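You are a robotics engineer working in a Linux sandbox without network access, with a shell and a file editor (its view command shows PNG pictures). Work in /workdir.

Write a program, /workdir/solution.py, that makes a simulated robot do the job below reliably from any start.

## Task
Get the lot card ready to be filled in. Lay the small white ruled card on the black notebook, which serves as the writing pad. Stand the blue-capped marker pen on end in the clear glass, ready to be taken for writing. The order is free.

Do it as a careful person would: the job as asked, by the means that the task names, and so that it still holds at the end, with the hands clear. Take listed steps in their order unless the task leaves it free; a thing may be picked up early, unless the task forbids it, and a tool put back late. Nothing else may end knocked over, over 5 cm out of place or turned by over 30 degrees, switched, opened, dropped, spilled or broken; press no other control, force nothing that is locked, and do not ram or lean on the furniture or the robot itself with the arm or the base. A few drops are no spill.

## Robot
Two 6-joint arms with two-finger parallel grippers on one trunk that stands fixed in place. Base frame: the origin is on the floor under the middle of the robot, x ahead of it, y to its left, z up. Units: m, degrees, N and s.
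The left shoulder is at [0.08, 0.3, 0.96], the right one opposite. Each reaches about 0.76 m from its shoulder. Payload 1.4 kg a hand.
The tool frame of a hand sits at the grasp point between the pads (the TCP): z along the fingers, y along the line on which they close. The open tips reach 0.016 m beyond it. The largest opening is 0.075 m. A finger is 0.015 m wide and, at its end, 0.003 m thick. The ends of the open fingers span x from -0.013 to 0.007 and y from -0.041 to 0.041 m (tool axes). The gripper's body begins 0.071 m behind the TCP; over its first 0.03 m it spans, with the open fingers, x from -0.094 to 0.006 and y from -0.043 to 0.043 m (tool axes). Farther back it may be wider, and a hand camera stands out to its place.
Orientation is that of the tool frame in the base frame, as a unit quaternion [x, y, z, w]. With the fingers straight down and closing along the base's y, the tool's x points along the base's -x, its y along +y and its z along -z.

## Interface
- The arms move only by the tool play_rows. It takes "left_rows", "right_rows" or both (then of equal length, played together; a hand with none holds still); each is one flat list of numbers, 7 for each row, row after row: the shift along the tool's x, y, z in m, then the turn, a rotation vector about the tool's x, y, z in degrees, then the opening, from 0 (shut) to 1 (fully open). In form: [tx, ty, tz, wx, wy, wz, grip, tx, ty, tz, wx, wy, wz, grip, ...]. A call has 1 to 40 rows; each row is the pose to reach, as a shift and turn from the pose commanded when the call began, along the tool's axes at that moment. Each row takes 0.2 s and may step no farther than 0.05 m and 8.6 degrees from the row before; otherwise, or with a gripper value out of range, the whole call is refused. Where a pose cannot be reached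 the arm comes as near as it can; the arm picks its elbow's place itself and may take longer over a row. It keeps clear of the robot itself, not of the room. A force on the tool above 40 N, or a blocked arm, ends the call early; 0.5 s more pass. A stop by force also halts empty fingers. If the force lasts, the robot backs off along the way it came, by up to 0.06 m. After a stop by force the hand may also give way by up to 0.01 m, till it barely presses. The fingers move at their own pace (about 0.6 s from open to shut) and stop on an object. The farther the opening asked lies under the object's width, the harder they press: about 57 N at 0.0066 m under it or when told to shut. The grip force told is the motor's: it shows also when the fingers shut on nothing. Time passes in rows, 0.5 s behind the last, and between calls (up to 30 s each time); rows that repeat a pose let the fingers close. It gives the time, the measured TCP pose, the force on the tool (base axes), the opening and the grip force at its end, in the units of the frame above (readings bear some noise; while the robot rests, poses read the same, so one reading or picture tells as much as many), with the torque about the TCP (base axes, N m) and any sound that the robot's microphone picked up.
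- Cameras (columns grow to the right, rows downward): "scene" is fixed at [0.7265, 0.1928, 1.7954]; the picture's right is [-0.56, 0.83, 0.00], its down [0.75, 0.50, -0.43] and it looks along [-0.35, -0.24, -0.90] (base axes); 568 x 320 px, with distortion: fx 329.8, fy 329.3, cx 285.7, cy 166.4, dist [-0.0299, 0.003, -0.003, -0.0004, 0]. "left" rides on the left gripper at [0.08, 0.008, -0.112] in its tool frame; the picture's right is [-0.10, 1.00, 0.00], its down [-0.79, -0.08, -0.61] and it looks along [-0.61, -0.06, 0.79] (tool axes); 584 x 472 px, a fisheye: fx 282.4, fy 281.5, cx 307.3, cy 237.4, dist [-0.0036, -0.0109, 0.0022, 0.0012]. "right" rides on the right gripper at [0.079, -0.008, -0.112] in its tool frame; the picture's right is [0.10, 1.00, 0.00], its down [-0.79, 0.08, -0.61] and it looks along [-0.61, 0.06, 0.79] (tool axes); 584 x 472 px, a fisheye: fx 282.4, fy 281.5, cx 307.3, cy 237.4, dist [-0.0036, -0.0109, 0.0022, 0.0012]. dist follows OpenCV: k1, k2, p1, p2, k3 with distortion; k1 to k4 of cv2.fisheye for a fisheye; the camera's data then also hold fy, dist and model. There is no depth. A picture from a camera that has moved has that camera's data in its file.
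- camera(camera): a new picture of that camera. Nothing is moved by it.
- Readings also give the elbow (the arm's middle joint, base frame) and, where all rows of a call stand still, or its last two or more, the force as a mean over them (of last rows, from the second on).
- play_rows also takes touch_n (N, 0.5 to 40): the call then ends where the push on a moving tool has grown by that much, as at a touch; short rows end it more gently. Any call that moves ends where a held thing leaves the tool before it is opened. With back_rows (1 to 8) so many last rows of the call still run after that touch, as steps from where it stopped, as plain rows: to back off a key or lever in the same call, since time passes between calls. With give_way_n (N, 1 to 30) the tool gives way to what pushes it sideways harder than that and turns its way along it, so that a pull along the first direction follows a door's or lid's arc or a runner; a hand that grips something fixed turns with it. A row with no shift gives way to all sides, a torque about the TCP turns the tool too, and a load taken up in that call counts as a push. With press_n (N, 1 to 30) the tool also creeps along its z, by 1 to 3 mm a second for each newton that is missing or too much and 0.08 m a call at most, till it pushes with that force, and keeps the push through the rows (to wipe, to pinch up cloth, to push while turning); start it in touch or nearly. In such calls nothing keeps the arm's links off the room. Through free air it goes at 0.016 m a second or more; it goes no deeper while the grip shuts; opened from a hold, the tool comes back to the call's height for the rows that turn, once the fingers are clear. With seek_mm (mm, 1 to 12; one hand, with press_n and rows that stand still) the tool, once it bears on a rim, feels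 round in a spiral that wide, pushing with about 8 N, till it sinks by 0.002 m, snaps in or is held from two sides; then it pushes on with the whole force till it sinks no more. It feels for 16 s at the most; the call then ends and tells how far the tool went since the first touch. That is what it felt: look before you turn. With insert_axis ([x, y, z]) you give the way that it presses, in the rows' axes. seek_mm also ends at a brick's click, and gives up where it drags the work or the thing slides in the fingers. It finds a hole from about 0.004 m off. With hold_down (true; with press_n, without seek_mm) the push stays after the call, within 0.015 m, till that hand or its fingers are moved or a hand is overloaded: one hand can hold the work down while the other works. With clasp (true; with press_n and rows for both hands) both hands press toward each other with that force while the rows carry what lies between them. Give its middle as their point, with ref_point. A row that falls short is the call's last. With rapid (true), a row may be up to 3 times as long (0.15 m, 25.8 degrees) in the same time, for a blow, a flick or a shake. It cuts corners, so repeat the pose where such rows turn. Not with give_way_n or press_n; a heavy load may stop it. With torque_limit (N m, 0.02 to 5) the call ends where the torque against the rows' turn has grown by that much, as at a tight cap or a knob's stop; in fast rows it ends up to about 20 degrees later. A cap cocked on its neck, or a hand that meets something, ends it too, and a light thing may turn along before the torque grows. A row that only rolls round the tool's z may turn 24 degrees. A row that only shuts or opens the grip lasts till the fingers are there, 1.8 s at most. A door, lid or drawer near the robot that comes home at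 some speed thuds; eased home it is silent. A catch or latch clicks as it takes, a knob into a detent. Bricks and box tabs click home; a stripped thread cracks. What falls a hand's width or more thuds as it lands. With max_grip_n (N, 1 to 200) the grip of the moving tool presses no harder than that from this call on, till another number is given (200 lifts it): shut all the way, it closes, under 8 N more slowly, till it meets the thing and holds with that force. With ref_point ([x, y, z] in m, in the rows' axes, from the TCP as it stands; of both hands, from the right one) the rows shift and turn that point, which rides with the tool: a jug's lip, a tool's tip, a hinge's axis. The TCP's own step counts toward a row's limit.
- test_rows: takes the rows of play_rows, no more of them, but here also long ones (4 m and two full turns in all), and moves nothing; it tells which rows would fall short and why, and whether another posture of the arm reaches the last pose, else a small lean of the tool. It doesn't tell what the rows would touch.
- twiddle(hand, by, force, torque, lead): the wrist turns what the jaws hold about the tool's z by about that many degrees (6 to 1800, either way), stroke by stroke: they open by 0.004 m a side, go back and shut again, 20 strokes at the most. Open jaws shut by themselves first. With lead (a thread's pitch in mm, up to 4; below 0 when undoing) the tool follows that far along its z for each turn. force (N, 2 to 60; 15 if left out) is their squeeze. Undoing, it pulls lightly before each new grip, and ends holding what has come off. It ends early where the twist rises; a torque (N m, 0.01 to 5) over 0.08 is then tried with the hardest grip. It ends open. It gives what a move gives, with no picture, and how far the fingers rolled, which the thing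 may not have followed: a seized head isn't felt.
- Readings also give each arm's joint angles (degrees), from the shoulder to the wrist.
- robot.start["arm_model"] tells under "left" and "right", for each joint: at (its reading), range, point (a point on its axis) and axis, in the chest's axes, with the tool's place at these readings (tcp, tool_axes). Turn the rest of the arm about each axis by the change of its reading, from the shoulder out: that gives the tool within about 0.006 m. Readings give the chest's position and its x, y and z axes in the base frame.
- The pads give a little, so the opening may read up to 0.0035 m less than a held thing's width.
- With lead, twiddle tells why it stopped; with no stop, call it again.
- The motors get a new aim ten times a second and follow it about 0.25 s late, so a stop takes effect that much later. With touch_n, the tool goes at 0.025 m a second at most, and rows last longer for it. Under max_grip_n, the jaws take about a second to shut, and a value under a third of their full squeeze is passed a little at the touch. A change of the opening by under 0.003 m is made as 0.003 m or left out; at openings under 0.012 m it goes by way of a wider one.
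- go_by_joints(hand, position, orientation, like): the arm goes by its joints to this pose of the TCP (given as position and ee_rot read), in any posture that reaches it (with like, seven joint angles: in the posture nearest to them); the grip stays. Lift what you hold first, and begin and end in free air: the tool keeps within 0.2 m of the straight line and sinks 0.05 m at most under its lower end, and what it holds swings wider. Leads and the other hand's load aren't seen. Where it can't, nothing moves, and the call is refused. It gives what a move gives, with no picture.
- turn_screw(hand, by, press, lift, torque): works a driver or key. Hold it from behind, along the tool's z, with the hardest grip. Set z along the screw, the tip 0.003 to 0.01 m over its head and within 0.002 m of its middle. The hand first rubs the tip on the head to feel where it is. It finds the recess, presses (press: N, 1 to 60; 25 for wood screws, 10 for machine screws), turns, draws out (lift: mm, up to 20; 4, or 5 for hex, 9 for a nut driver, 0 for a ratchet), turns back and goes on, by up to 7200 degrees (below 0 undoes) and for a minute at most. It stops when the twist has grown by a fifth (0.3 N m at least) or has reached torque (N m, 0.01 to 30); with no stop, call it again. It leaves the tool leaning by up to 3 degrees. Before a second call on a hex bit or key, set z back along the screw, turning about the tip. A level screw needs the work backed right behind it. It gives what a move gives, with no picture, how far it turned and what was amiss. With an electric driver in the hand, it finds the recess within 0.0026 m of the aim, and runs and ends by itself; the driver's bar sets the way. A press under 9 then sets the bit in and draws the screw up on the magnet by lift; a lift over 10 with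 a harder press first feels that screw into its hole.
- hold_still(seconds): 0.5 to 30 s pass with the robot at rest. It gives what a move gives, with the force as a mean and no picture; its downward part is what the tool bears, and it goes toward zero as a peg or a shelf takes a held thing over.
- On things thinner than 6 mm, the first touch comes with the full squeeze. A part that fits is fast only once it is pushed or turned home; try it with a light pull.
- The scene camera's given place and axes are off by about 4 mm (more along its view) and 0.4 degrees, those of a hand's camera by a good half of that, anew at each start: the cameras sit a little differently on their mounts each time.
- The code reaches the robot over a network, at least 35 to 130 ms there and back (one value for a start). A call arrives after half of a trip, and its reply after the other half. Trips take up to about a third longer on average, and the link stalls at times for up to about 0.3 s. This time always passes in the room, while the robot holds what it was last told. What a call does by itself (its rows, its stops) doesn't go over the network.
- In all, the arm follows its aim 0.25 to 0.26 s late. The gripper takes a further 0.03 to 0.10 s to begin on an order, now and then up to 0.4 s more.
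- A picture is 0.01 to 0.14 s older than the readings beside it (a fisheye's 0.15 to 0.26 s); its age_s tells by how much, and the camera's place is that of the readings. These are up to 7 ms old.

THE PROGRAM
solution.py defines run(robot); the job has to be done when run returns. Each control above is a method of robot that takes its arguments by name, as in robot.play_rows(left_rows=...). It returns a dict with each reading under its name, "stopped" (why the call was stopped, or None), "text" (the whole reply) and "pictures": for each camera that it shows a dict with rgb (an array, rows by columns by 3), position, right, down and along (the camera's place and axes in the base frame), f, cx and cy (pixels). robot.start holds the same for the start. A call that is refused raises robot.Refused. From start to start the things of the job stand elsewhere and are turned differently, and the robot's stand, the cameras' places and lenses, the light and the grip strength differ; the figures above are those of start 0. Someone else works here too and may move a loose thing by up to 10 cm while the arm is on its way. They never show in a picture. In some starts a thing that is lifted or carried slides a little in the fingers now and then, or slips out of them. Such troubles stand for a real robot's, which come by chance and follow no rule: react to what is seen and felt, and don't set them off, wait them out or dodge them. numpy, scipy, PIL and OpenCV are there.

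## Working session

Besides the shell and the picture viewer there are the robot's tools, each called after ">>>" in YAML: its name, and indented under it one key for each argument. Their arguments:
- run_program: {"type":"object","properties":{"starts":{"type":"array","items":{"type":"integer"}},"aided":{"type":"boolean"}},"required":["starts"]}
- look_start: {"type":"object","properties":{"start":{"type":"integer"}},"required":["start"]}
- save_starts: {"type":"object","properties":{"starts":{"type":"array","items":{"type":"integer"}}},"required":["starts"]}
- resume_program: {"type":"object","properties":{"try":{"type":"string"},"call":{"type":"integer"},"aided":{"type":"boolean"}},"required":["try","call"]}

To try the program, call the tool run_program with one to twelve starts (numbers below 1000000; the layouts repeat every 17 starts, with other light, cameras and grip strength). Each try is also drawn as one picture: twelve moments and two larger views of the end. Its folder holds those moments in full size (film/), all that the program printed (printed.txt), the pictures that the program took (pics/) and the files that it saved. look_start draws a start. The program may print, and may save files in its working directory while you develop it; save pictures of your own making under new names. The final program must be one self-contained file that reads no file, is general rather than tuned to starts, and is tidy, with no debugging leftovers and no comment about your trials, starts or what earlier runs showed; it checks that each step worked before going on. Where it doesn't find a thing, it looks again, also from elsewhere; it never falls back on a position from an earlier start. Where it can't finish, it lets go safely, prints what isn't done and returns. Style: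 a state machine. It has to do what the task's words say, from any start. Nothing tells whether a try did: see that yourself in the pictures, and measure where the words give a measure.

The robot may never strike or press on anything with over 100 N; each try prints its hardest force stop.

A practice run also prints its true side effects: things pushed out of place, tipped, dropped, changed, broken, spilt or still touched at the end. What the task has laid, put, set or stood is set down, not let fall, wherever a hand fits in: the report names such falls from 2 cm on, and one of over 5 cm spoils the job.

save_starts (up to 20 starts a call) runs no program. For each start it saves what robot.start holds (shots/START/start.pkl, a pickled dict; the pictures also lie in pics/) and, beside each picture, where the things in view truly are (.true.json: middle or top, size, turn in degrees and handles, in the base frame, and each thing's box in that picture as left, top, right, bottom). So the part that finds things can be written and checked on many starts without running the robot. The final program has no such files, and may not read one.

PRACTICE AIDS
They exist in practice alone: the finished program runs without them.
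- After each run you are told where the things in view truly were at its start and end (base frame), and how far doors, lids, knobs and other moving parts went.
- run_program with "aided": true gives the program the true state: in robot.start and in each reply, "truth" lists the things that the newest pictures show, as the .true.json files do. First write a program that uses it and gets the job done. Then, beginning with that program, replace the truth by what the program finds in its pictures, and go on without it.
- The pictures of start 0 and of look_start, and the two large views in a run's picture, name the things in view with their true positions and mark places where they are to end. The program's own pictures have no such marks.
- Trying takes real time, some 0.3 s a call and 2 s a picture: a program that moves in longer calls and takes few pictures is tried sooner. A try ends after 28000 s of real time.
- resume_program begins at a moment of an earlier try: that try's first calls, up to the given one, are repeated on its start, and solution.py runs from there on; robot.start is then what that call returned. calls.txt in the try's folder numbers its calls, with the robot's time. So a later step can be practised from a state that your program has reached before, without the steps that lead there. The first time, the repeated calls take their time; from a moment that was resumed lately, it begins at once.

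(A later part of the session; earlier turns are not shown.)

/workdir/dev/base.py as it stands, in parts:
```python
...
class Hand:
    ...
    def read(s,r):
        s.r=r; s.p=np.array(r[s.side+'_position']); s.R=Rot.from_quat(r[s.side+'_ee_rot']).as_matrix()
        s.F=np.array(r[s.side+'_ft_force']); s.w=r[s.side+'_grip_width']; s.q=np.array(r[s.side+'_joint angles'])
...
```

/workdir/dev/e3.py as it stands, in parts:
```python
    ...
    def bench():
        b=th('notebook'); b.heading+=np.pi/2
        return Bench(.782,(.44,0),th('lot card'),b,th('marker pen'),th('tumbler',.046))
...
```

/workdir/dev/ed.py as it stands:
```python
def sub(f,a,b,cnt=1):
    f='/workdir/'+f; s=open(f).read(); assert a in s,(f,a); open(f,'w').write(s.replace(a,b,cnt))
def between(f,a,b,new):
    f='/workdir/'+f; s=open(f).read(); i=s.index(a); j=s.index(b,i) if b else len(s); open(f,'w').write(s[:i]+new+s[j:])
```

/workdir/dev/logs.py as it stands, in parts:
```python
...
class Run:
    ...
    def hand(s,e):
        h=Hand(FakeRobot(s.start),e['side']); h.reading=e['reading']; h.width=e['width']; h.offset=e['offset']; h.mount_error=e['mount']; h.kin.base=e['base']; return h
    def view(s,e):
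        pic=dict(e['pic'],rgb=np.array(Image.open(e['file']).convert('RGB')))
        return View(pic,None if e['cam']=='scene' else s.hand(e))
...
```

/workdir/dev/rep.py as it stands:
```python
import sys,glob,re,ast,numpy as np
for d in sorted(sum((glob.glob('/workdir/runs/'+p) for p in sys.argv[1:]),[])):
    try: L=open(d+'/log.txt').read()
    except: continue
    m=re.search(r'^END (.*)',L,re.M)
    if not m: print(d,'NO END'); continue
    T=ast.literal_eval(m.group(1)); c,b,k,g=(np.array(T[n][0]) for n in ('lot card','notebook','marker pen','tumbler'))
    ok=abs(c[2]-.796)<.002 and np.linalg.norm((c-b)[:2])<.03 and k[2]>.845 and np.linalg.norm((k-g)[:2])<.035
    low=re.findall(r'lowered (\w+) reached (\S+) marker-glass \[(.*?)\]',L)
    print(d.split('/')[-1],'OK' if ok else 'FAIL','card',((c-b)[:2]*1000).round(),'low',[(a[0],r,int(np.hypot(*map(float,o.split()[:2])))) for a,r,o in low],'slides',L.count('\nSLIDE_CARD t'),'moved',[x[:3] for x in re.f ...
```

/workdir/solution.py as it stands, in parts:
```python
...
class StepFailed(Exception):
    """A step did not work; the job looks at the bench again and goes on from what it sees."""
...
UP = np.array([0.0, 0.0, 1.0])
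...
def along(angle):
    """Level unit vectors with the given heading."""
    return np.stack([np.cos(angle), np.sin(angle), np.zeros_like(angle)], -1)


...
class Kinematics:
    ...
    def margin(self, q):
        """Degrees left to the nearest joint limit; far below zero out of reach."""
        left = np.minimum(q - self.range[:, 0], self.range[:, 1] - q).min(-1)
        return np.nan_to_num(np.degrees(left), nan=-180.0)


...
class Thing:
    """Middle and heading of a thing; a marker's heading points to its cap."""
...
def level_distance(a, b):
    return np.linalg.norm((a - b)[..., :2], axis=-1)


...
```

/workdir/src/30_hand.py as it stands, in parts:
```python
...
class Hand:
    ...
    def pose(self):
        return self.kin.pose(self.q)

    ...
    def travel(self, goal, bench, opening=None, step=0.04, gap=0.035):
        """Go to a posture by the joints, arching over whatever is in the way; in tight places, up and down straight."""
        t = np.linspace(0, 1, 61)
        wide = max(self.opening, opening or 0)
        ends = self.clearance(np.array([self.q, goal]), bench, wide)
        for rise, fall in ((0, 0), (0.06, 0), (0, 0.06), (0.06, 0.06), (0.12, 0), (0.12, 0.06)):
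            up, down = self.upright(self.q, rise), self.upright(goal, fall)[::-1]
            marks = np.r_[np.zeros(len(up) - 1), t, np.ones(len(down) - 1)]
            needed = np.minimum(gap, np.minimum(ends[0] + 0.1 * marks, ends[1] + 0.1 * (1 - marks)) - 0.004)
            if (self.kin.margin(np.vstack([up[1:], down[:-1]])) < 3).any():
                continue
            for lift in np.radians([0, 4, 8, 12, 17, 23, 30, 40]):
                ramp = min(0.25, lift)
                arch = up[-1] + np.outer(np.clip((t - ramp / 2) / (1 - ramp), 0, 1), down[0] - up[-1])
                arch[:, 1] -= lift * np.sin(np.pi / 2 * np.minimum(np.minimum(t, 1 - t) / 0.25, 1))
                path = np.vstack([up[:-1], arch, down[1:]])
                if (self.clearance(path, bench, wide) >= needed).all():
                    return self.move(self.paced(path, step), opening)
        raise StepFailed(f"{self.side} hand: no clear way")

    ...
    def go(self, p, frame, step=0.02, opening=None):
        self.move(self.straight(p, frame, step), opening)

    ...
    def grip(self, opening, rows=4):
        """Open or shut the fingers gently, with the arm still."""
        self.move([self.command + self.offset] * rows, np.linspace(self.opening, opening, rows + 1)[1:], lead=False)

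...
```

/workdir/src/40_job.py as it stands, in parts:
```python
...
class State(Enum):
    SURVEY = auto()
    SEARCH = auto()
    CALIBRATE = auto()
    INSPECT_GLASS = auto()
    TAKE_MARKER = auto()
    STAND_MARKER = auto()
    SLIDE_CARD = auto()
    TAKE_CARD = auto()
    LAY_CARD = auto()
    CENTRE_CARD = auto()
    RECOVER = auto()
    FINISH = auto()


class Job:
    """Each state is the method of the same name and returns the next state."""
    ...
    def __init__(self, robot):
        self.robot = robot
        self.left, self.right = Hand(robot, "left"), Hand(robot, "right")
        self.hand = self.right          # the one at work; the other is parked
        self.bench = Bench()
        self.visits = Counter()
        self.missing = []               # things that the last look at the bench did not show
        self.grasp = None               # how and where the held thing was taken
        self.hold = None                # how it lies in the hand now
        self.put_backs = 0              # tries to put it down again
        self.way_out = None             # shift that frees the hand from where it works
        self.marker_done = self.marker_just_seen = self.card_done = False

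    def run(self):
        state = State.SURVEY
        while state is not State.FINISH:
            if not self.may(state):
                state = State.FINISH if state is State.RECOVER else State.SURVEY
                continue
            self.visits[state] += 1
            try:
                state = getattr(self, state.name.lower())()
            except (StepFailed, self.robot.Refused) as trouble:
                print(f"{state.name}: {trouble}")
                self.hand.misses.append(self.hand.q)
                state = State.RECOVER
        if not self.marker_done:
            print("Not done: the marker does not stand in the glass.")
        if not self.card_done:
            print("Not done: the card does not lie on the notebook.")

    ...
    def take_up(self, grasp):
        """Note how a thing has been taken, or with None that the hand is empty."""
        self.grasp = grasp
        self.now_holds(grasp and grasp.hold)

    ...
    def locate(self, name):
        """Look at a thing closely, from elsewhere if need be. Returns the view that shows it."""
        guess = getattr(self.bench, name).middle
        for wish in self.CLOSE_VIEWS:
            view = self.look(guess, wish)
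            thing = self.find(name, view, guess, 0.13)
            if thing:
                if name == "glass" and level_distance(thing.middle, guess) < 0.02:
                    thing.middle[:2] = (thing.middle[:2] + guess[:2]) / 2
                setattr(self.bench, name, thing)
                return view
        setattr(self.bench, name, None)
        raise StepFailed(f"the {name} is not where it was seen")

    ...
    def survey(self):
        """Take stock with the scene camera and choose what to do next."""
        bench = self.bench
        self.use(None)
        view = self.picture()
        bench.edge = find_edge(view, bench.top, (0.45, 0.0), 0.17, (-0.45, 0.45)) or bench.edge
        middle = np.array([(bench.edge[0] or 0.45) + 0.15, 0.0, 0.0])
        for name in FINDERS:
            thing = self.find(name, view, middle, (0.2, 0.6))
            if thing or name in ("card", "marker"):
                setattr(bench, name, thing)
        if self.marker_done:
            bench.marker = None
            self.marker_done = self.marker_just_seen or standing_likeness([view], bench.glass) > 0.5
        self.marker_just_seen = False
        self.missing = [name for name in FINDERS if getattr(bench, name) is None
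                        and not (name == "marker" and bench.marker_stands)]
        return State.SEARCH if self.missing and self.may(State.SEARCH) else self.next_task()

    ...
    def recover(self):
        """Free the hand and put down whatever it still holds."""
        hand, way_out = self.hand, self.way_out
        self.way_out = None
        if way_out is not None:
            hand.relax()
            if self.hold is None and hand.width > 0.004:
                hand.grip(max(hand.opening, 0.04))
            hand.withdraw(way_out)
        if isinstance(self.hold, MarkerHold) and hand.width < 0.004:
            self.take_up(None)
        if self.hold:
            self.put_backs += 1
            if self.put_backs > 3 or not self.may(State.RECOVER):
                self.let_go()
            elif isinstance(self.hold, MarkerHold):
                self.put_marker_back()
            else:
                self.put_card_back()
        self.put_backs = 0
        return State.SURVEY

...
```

```bash
cd /workdir && cat > /tmp/e9.py <<'EOF'
from ed import *
sub('src/40_job.py','''        self.missing = []               # things that the last look at the bench did not show
''','''        self.missing = []               # things that the last look at the bench did not show
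        self.lost = None                # a thing that a closer look did not show
''')
sub('src/40_job.py','''        setattr(self.bench, name, None)
        raise StepFailed(f"the {name} is not where it was seen")''','''        self.lost = name
        raise StepFailed(f"the {name} is not where it was seen")''')
sub('src/40_job.py','''            if thing or name in ("card", "marker"):
                setattr(bench, name, thing)
''','''            if thing or name in ("card", "marker", self.lost):
                setattr(bench, name, thing)
        self.lost = None
''')
sub('src/40_job.py','''        if isinstance(self.hold, MarkerHold) and hand.width < 0.004:
            self.take_up(None)
''','''        if isinstance(self.hold, MarkerHold) and hand.width < 0.004:
            self.take_up(None)
            # Over the glass it may have dropped in; the next look there tells.
            self.bench.marker_stands = level_distance(hand.pose[0], self.bench.glass.middle) < 0.08
''')
sub('src/40_job.py','except (StepFailed, self.robot.Refused) as trouble:','except (StepFailed, ValueError, self.robot.Refused) as trouble:')
sub('src/30_hand.py','''        t = np.linspace(0, 1, 61)
''','''        if self.kin.margin(goal - self.offset) < 0:
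            raise StepFailed(f"{self.side} hand: the place is out of reach")
        t = np.linspace(0, 1, 61)
''')
EOF
PYTHONPATH=dev python /tmp/e9.py; cat > dev/x_rare.py <<'EOF'

# ---- exercises for seldom used paths, chosen by layout
_run=run
def run(robot):
    x=round([o for o in robot.start['truth'] if o['name']=='lot card'][0]['centre'][0],3)
    def once(cls,name,f):
        g=getattr(cls,name)
        def h(self,*a,**k):
            setattr(cls,name,g); return f(self,g,*a,**k)
        setattr(cls,name,h)
    def blind(names,n):
        f=Job.find
        def g(j,name,view,*a): return None if name in names and view.hand is None and j.visits[State.SURVEY]<=n else f(j,name,view,*a)
        Job.find=g
    def fail(j,g,*a): raise StepFailed('test')
    if x==.613: blind(('glass',),99)
    if x==.483: blind(('card','book'),1)
    if x==.56: blind(('marker',),99)
    if x==.588: once(Job,'lay_card',fail)
    if x==.573: once(Job,'bring_card',lambda j,g,place,h: g(j,Thing(place.middle+along(place.heading+np.pi/2)*-.03+along(place.heading)*.02,place.heading),h))
    if x==.611:
        def drop(j,g,*a):
            h=j.hand; p,F=h.pose; h.go(p+[.04,.08,0],F); h.grip(.03); h.go(p+[0,.08,.03],F); h.grip(0.); return g(j,*a)
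        once(Job,'lay_card',drop)
    if x==.535:
        def drop(j,g,plan,shaft):
            j.hand.go(plan.p+.04*shaft,plan.frame); j.hand.grip(.04); j.hand.go(plan.p+.12*shaft,plan.frame); j.hand.grip(0.); j.way_out=.02*UP; raise StepFailed('test')
        once(Job,'lower_marker',drop)
    if x==.53: once(Job,'bring_card',lambda j,g,place,h: g(j,Thing(place.middle+[0,-.075,0],place.heading),h))
    _run(robot)
EOF
cat dev/hooks.py dev/x_rare.py > /tmp/h.py; ./b.sh /tmp/h.py; python -c "import ast;ast.parse(open('solution.py').read())"
```

```text
(no output)
```

>>> run_program:
  starts: [0,1,2,3,4,5,6,7]
  aided: true

```text
start 0: the program ran to its end; ended at 177 s after 100 calls; force stops 0; side effects: none; picture: runs/033_start0/film.png
truly, at the start (base frame, m): lot card middle [0.613, 0.03, 0.783], turned -113.0 degrees; notebook middle [0.554, 0.275, 0.788], turned -164.0 degrees; marker pen middle [0.516, -0.134, 0.791], turned -109.0 degrees; tumbler middle [0.481, -0.27, 0.828], turned 128.0 degrees; paper offcut middle [0.752, 0.273, 0.785], turned -90.0 degrees; paper offcut middle [0.763, 0.218, 0.787], turned -89.0 degrees; paper offcut middle [0.773, 0.28, 0.787], turned -90.0 degrees; paper offcut middle [0.77, 0.316, 0.809], turned -99.0 degrees; paper offcut middle [0.766, 0.329, 0.784], turned -90.0 degrees; long paper trimming middle [0.786, 0.26, 0.792], its own corners [[0.718, 0.316, 0.79], [0.75, 0.27, 0.796], [0.86, 0.21, 0.785], [0.729, 0.325, 0.789]], 100% lying open; paper offcut middle [0.784, 0.274, 0.789], turned -89.0 degrees; kitchen scale tare button middle [0.494, 0.685, 0.801], slid to -0.0 (shut 0.0, open 0.002); paper offcut middle [0.801, 0.237, 0.787], turned -90.0 degrees
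truly, at the end (base frame, m): lot card middle [0.553, 0.275, 0.796], turned -81.0 degrees; notebook middle [0.554, 0.275, 0.788], turned -164.0 degrees; marker pen middle [0.477, -0.265, 0.861], turned 5.0 degrees; tumbler middle [0.481, -0.27, 0.828], turned 128.0 degrees; large carrier bag middle [0.575, -0.757, 0.782], its own corners [[0.455, -0.6, 0.782], [0.455, -0.92, 0.782], [0.695, -0.92, 0.782], [0.695, -0.6, 0.784]], 100% lying open
truly, parts that move: kitchen scale tare button slides from 0 (shut) to 2 (open) mm: -0 at the start, -0 to -0 on the way, -0 at the end

start 1: the program ran to its end; ended at 225 s after 129 calls; force stops 1, the hardest at 40 N; side effects: none; picture: runs/033_start1/film.png
truly, at the start (base frame, m): lot card middle [0.483, 0.039, 0.783], turned -90.0 degrees; notebook middle [0.532, 0.235, 0.788], turned 63.0 degrees; marker pen middle [0.522, -0.194, 0.791], turned 140.0 degrees; tumbler middle [0.642, -0.141, 0.828], turned -91.0 degrees; paper offcut middle [0.763, 0.318, 0.787], turned -89.0 degrees; paper offcut middle [0.752, 0.373, 0.785], turned -90.0 degrees; paper offcut middle [0.773, 0.38, 0.787], turned -90.0 degrees; long paper trimming middle [0.786, 0.36, 0.792], its own corners [[0.718, 0.416, 0.79], [0.75, 0.37, 0.796], [0.86, 0.31, 0.785], [0.729, 0.425, 0.789]], 100% lying open; paper offcut middle [0.796, 0.295, 0.785], turned -86.0 degrees; paper offcut middle [0.77, 0.416, 0.809], turned -99.0 degrees; paper offcut middle [0.801, 0.337, 0.787], turned -90.0 degrees; paper offcut middle [0.784, 0.374, 0.789], turned -89.0 degrees; paper offcut middle [0.766, 0.429, 0.784], turned -90.0 degrees; large carrier bag middle [0.575, -0.657, 0.782], its own corners [[0.455, -0.5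, 0.782], [0.455, -0.82, 0.782], [0.695, -0.82, 0.782], [0.695, -0.5, 0.784]], 100% lying open
truly, at the end (base frame, m): lot card middle [0.533, 0.236, 0.796], turned -30.0 degrees; notebook middle [0.532, 0.235, 0.788], turned 63.0 degrees; marker pen middle [0.647, -0.141, 0.861], turned 9.0 degrees; tumbler middle [0.642, -0.141, 0.828], turned -91.0 degrees; large carrier bag middle [0.575, -0.657, 0.782], its own corners [[0.455, -0.5, 0.782], [0.455, -0.82, 0.782], [0.695, -0.82, 0.782], [0.695, -0.5, 0.784]], 100% lying open
1x    >> 68.8 stops so far: 1, the hardest at 40 N; 1x    >> 68.8 stopped in row 7 (right hand): the force on the tool passed; 1x TAKE_MARKER: right hand: stopped in row 7 (right hand): the force on t; 1x    >> 70.0 stops so far: 1, the hardest at 40 N; 1x    >> 71.8 stops so far: 1, the hardest at 40 N; 1x    >> 73.7 stops so far: 1, the hardest at 40 N; 1x    >> 80.5 stops so far: 1, the hardest at 40 N

start 2: the program ran to its end; ended at 196 s after 115 calls; force stops 0; side effects: none; picture: runs/033_start2/film.png
truly, at the start (base frame, m): lot card middle [0.56, 0.13, 0.783], turned 168.0 degrees; notebook middle [0.552, 0.385, 0.788], turned -153.0 degrees; marker pen middle [0.559, -0.2, 0.791], turned -39.0 degrees; tumbler middle [0.56, -0.365, 0.828], turned -72.0 degrees; paper offcut middle [0.763, 0.318, 0.787], turned -89.0 degrees; paper offcut middle [0.752, 0.373, 0.785], turned -90.0 degrees; paper offcut middle [0.773, 0.38, 0.787], turned -90.0 degrees; long paper trimming middle [0.786, 0.36, 0.792], its own corners [[0.718, 0.416, 0.79], [0.75, 0.37, 0.796], [0.86, 0.31, 0.785], [0.729, 0.425, 0.789]], 100% lying open; paper offcut middle [0.796, 0.295, 0.785], turned -86.0 degrees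; paper offcut middle [0.77, 0.416, 0.809], turned -99.0 degrees; paper offcut middle [0.801, 0.337, 0.787], turned -90.0 degrees; paper offcut middle [0.784, 0.374, 0.789], turned -89.0 degrees; paper offcut middle [0.766, 0.429, 0.784], turned -90.0 degrees; large carrier bag middle [0.575, -0.657, 0.782], its own corners [[0.455, -0.5, 0.782], [0.455, -0.82, 0.782], [0.695, -0.82, 0.782], [0.695, -0.5, 0.784]], 100% lying open
truly, at the end (base frame, m): lot card middle [0.555, 0.385, 0.796], turned -149.0 degrees; notebook middle [0.551, 0.384, 0.788], turned -153.0 degrees; marker pen middle [0.556, -0.366, 0.861], turned 11.0 degrees; tumbler middle [0.56, -0.365, 0.828], turned -72.0 degrees; large carrier bag middle [0.575, -0.657, 0.782], its own corners [[0.455, -0.5, 0.782], [0.455, -0.82, 0.782], [0.695, -0.82, 0.782], [0.695, -0.5, 0.784]], 100% lying open
truly, parts that move: kitchen scale tare button slides from 0 (shut) to 2 (open) mm: -0 at the start, -0 to -0 on the way, -0 at the end
1x    >> 75.3 stopped in row 10 (right hand): the held thing left the too; 1x TAKE_MARKER: right hand: stopped in row 10 (right hand): the held thin

start 3: the program ran to its end; ended at 246 s after 133 calls; force stops 0; side effects: none; picture: runs/033_start3/film.png
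truly, at the start (base frame, m): lot card middle [0.588, 0.018, 0.783], turned 21.0 degrees; notebook middle [0.57, 0.29, 0.788], turned 174.0 degrees; marker pen middle [0.635, -0.192, 0.791], turned -78.0 degrees; tumbler middle [0.559, -0.382, 0.828], turned -100.0 degrees; paper offcut middle [0.763, 0.318, 0.787], turned -89.0 degrees; paper offcut middle [0.752, 0.373, 0.785], turned -90.0 degrees; paper offcut middle [0.773, 0.38, 0.787], turned -90.0 degrees; long paper trimming middle [0.786, 0.36, 0.792], its own corners [[0.718, 0.416, 0.79], [0.75, 0.37, 0.796], [0.86, 0.31, 0.785], [0.729, 0.425, 0.789]], 100% lying open; paper offcut middle [0.77, 0.416, 0.809], turned -99.0 degrees; paper offcut middle [0.796, 0.295, 0.785], turned -86.0 degrees; large carrier bag middle [0.575, -0.657, 0.782], its own corners [[0.455, -0.5, 0.782], [0.455, -0.82, 0.782], [0.695, -0.82, 0.782], [0.695, -0.5, 0.784]], 100% lying open; paper offcut middle [0.801, 0.337, 0.787], turned -90.0 degrees; paper offcut middle [0.784, 0.374, 0.789], turned -89.0 degrees; paper offcut middle [0.766, 0.429, 0.784], turned -90.0 degrees
truly, at the end (base frame, m): lot card middle [0.559, 0.289, 0.796], turned 77.0 degrees; notebook middle [0.569, 0.289, 0.788], turned 174.0 degrees; marker pen middle [0.568, -0.383, 0.861], turned 97.0 degrees; tumbler middle [0.559, -0.382, 0.828], turned -100.0 degrees; large carrier bag middle [0.575, -0.657, 0.782], its own corners [[0.455, -0.5, 0.782], [0.455, -0.82, 0.782], [0.695, -0.82, 0.782], [0.695, -0.5, 0.784]], 100% lying open; kitchen scale middle [0.58, 0.84, 0.791], turned -90.0 degrees
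truly, parts that move: kitchen scale tare button slides from 0 (shut) to 2 (open) mm: -0 at the start, -0 to -0 on the way, -0 at the end
1x TAKE_MARKER: the fingers missed the marker; 1x LAY_CARD: test

start 4: the program ran to its end; ended at 224 s after 121 calls; force stops 0; side effects: none; picture: runs/033_start4/film.png
truly, at the start (base frame, m): lot card middle [0.573, 0.104, 0.783], turned 77.0 degrees; notebook middle [0.539, 0.405, 0.788], turned -171.0 degrees; marker pen middle [0.584, -0.124, 0.791], turned -97.0 degrees; tumbler middle [0.515, -0.385, 0.828], turned -62.0 degrees; paper offcut middle [0.763, 0.318, 0.787], turned -89.0 degrees; paper offcut middle [0.752, 0.373, 0.785], turned -90.0 degrees; paper offcut middle [0.773, 0.38, 0.787], turned -90.0 degrees; long paper trimming middle [0.786, 0.36, 0.792], its own corners [[0.718, 0.416, 0.79], [0.75, 0.37, 0.796], [0.86, 0.31, 0.785], [0.729, 0.425, 0.789]], 100% lying open; paper offcut middle [0.796, 0.295, 0.785], turned -86.0 degrees; paper offcut middle [0.77, 0.416, 0.809], turned -99.0 degrees; paper offcut middle [0.801, 0.337, 0.787], turned -90.0 degrees; paper offcut middle [0.784, 0.374, 0.789], turned -89.0 degrees; paper offcut middle [0.766, 0.429, 0.784], turned -90.0 degrees; large carrier bag middle [0.575, -0.657, 0.782], its own corners [[0.455, -0.5, 0.782], [0.455, -0.82, 0.782], [0.695, -0.82, 0.782], [0.695, -0.5, 0.784]], 100% lying open
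truly, at the end (base frame, m): lot card middle [0.568, 0.423, 0.796], turned 103.0 degrees; notebook middle [0.539, 0.405, 0.788], turned -171.0 degrees; marker pen middle [0.514, -0.39, 0.861], turned -71.0 degrees; tumbler middle [0.515, -0.385, 0.828], turned -62.0 degrees; kitchen scale tare button middle [0.494, 0.785, 0.801], slid to -0.0 (shut 0.0, open 0.002); large carrier bag middle [0.575, -0.657, 0.782], its own corners [[0.455, -0.5, 0.782], [0.455, -0.82, 0.782], [0.695, -0.82, 0.782], [0.695, -0.5, 0.784]], 100% lying open; kitchen scale middle [0.58, 0.84, 0.791], turned -90.0 degrees
truly, parts that move: kitchen scale tare button slides from 0 (shut) to 2 (open) mm: -0 at the start, -0 to -0 on the way, -0 at the end
1x STAND_MARKER: the marker has swung down in the fingers

start 5: the program ran to its end; ended at 260 s after 145 calls; force stops 0; side effects: none; picture: runs/033_start5/film.png
truly, at the start (base frame, m): lot card middle [0.611, -0.053, 0.783], turned 146.0 degrees; notebook middle [0.548, 0.281, 0.788], turned -23.0 degrees; marker pen middle [0.527, -0.145, 0.791], turned -175.0 degrees; tumbler middle [0.631, -0.337, 0.828], turned -127.0 degrees; paper offcut middle [0.752, 0.273, 0.785], turned -90.0 degrees; paper offcut middle [0.763, 0.218, 0.787], turned -89.0 degrees; paper offcut middle [0.773, 0.28, 0.787], turned -90.0 degrees; paper offcut middle [0.77, 0.316, 0.809], turned -99.0 degrees; paper offcut middle [0.766, 0.329, 0.784], turned -90.0 degrees; long paper trimming middle [0.786, 0.26, 0.792], its own corners [[0.718, 0.316, 0.79], [0.75, 0.27, 0.796], [0.86, 0.21, 0.785], [0.729, 0.325, 0.789]], 100% lying open; paper offcut middle [0.784, 0.274, 0.789], turned -89.0 degrees; kitchen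 scale tare button middle [0.494, 0.685, 0.801], slid to -0.0 (shut 0.0, open 0.002); paper offcut middle [0.801, 0.237, 0.787], turned -90.0 degrees; paper offcut middle [0.796, 0.195, 0.785], turned -86.0 degrees
truly, at the end (base frame, m): lot card middle [0.546, 0.28, 0.796], turned 158.0 degrees; notebook middle [0.548, 0.281, 0.788], turned -23.0 degrees; marker pen middle [0.611, -0.328, 0.861], turned 136.0 degrees; tumbler middle [0.631, -0.337, 0.828], turned -127.0 degrees; kitchen scale tare button middle [0.494, 0.685, 0.801], slid to -0.0 (shut 0.0, open 0.002); kitchen scale middle [0.58, 0.74, 0.791], turned -90.0 degrees; large carrier bag middle [0.575, -0.757, 0.782], its own corners [[0.455, -0.6, 0.782], [0.455, -0.92, 0.782], [0.695, -0.92, 0.782], [0.695, -0.6, 0.784]], 100% lying open
truly, parts that move: kitchen scale tare button slides from 0 (shut) to 2 (open) mm: -0 at the start, -0 to -0 on the way, -0 at the end
1x SLIDE_CARD: the fingertip is not on the card

start 6: the program ran to its end; ended at 340 s after 180 calls; force stops 0; side effects: none; picture: runs/033_start6/film.png
truly, at the start (base frame, m): lot card middle [0.535, 0.047, 0.783], turned -179.0 degrees; notebook middle [0.566, 0.231, 0.788], turned 28.0 degrees; marker pen middle [0.501, -0.11, 0.791], turned 159.0 degrees; tumbler middle [0.602, -0.264, 0.828], turned 170.0 degrees; paper offcut middle [0.763, 0.318, 0.787], turned -89.0 degrees; paper offcut middle [0.752, 0.373, 0.785], turned -90.0 degrees; paper offcut middle [0.773, 0.38, 0.787], turned -90.0 degrees; long paper trimming middle [0.786, 0.36, 0.792], its own corners [[0.718, 0.416, 0.79], [0.75, 0.37, 0.796], [0.86, 0.31, 0.785], [0.729, 0.425, 0.789]], 100% lying open;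 paper offcut middle [0.796, 0.295, 0.785], turned -86.0 degrees; paper offcut middle [0.77, 0.416, 0.809], turned -99.0 degrees; paper offcut middle [0.801, 0.337, 0.787], turned -90.0 degrees; paper offcut middle [0.784, 0.374, 0.789], turned -89.0 degrees; paper offcut middle [0.766, 0.429, 0.784], turned -90.0 degrees; large carrier bag middle [0.575, -0.657, 0.782], its own corners [[0.455, -0.5, 0.782], [0.455, -0.82, 0.782], [0.695, -0.82, 0.782], [0.695, -0.5, 0.784]], 100% lying open
truly, at the end (base frame, m): lot card middle [0.566, 0.233, 0.796], turned -147.0 degrees; notebook middle [0.565, 0.23, 0.788], turned 28.0 degrees; marker pen middle [0.583, -0.279, 0.861], turned -120.0 degrees; tumbler middle [0.602, -0.264, 0.828], turned 170.0 degrees; kitchen scale tare button middle [0.494, 0.785, 0.801], slid to -0.0 (shut 0.0, open 0.002); large carrier bag middle [0.575, -0.657, 0.782], its own corners [[0.455, -0.5, 0.782], [0.455, -0.82, 0.782], [0.695, -0.82, 0.782], [0.695, -0.5, 0.784]], 100% lying open; kitchen scale middle [0.58, 0.84, 0.791], turned -90.0 degrees
truly, parts that move: kitchen scale tare button slides from 0 (shut) to 2 (open) mm: -0 at the start, -0 to -0 on the way, -0 at the end
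2x TAKE_MARKER: right hand: stopped in row 10 (right hand): the held thin; 1x STAND_MARKER: the marker has swung down in the fingers; 1x    >> 120.5 stopped in row 10 (right hand): the held thing left the to; 1x TAKE_MARKER: the marker has swung down in the fingers; 1x    >> 189.1 stopped in row 5 (right hand): the held thing left the too; 1x STAND_MARKER: right hand: stopped in row 5 (right hand): the held thin; 1x    >> 211.8 stopped in row 10 (right hand): the held thing left the to

start 7: the program ran to its end; ended at 482 s after 251 calls; force stops 0; side effects: none; picture: runs/033_start7/film.png
truly, at the start (base frame, m): lot card middle [0.53, 0.071, 0.783], turned 95.0 degrees; notebook middle [0.531, 0.262, 0.788], turned -60.0 degrees; marker pen middle [0.563, -0.082, 0.791], turned -32.0 degrees; tumbler middle [0.567, -0.326, 0.828], turned -134.0 degrees; paper offcut middle [0.763, 0.318, 0.787], turned -89.0 degrees; paper offcut middle [0.752, 0.373, 0.785], turned -90.0 degrees; paper offcut middle [0.773, 0.38, 0.787], turned -90.0 degrees; long paper trimming middle [0.786, 0.36, 0.792], its own corners [[0.718, 0.416, 0.79], [0.75, 0.37, 0.796], [0.86, 0.31, 0.785], [0.729, 0.425, 0.789]], 100% lying open; paper offcut middle [0.796, 0.295, 0.785], turned -86.0 degrees; paper offcut middle [0.77, 0.416, 0.809], turned -99.0 degrees; paper offcut middle [0.801, 0.337, 0.787], turned -90.0 degrees; paper offcut middle [0.784, 0.374, 0.789], turned -89.0 degrees; paper offcut middle [0.766, 0.429, 0.784], turned -90.0 degrees; large carrier bag middle [0.575, -0.657, 0.782], its own corners [[0.455, -0.5, 0.782], [0.455, -0.82, 0.782], [0.695, -0.82, 0.782], [0.695, -0.5, 0.784]], 100% lying open
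truly, at the end (base frame, m): lot card middle [0.532, 0.255, 0.796], turned 54.0 degrees; notebook middle [0.531, 0.262, 0.788], turned -60.0 degrees; marker pen middle [0.569, -0.326, 0.861], turned -92.0 degrees; tumbler middle [0.567, -0.326, 0.828], turned -134.0 degrees; kitchen scale tare button middle [0.494, 0.785, 0.801], slid to -0.0 (shut 0.0, open 0.002); large carrier bag middle [0.575, -0.657, 0.782], its own corners [[0.455, -0.5, 0.782], [0.455, -0.82, 0.782], [0.695, -0.82, 0.782], [0.695, -0.5, 0.784]], 100% lying open; kitchen scale middle [0.58, 0.84, 0.791], turned -90.0 degrees
truly, parts that move: kitchen scale tare button slides from 0 (shut) to 2 (open) mm: -0 at the start, -0 to -0 on the way, -0 at the end
2x STAND_MARKER: the marker could not be brought into the glass; 1x    >> 67.7 stopped in row 9 (right hand): the held thing left the tool; 1x TAKE_MARKER: right hand: stopped in row 9 (right hand): the held thing; 1x    >> 195.2 stopped in row 6 (right hand): the held thing left the too; 1x TAKE_MARKER: right hand: stopped in row 6 (right hand): the held thing
```

```bash
cd /workdir && python dev/rep.py '033*'; for d in runs/033*; do echo $(basename $d) $(grep -o "^[A-Z_]* t=" $d/log.txt | cut -d' ' -f1 | sed 's/SURVEY/./;s/CALIBRATE/cal/;s/INSPECT_GLASS/ig/;s/TAKE_MARKER/tm/;s/STAND_MARKER/sm/;s/SLIDE_CARD/sc/;s/TAKE_CARD/tc/;s/LAY_CARD/lc/'); done
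```

```text
033_start0 OK card [-1.  0.] low [('T', '-4', 2)] slides 2 moved ['lot', 'lot']
033_start1 OK card [1. 1.] low [('T', '-2', 6)] slides 3 moved ['lot', 'lot']
033_start2 OK card [4. 1.] low [('T', '-1', 7)] slides 1 moved ['lot', 'lot']
033_start3 OK card [-10.   0.] low [('T', '-3', 6)] slides 2 moved ['mar', 'lot', 'lot', 'lot', 'lot']
033_start4 FAIL card [29. 18.] low [('T', '-2', 4)] slides 2 moved ['lot', 'lot']
033_start5 OK card [-2. -1.] low [('T', '-1', 12)] slides 4 moved ['mar', 'lot', 'lot', 'lot', 'lot']
033_start6 OK card [1. 3.] low [] slides 1 moved ['mar', 'lot', 'lot']
033_start7 OK card [ 1. -7.] low [('T', '1', 1)] slides 2 moved ['lot', 'lot', 'lot', 'lot']
033_start0 . SEARCH cal . cal . ig tm sm ig . sc sc tc lc .
033_start1 . SEARCH cal . cal . ig tm RECOVER . ig tm sm ig . sc tc sc tc sc tc lc .
033_start2 . SEARCH cal . SEARCH cal . SEARCH ig tm RECOVER . SEARCH ig tm sm ig . sc tc lc .
033_start3 . cal . cal . ig tm RECOVER . ig tm sm ig . sc tc RECOVER . sc tc lc .
033_start4 . cal . cal . ig tm sm RECOVER . ig tm sm ig . sc sc tc lc .
033_start5 . cal . cal . ig tm sm ig . sc sc tc lc . sc RECOVER . sc tc lc .
033_start6 . cal . cal . ig tm sm RECOVER . ig tm tm RECOVER . ig tm RECOVER . ig tm sm RECOVER . ig tm RECOVER . ig tm sm RECOVER . ig . sc tc lc .
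033_start7 . cal . cal . ig tm RECOVER . ig tm sm RECOVER . ig tm RECOVER . ig tm sm RECOVER . ig tm sm ig . sc sc tc lc . CENTRE_CARD .
```

```bash
cd /workdir && ls && wc -l src/*.py && cat b.sh && ls runs | tail -20
```

```text
__pycache__
b.sh
dev
old
pics
runs
shots
solution.py
src
start0
v
   65 src/00_head.py
  112 src/10_geometry.py
   88 src/20_world.py
  338 src/25_vision.py
   48 src/27_calib.py
  205 src/30_hand.py
  270 src/35_plan.py
  521 src/40_job.py
 1647 total
#!/bin/sh
cd /workdir; cat src/*.py "$@" > solution.py; python -m py_compile solution.py
032_start12
032_start72
032_start73
032_start74
032_start75
032_start76
032_start77
032_start78
032_start79
032_start80
032_start81
032_start82
033_start0
033_start1
033_start2
033_start3
033_start4
033_start5
033_start6
033_start7
```

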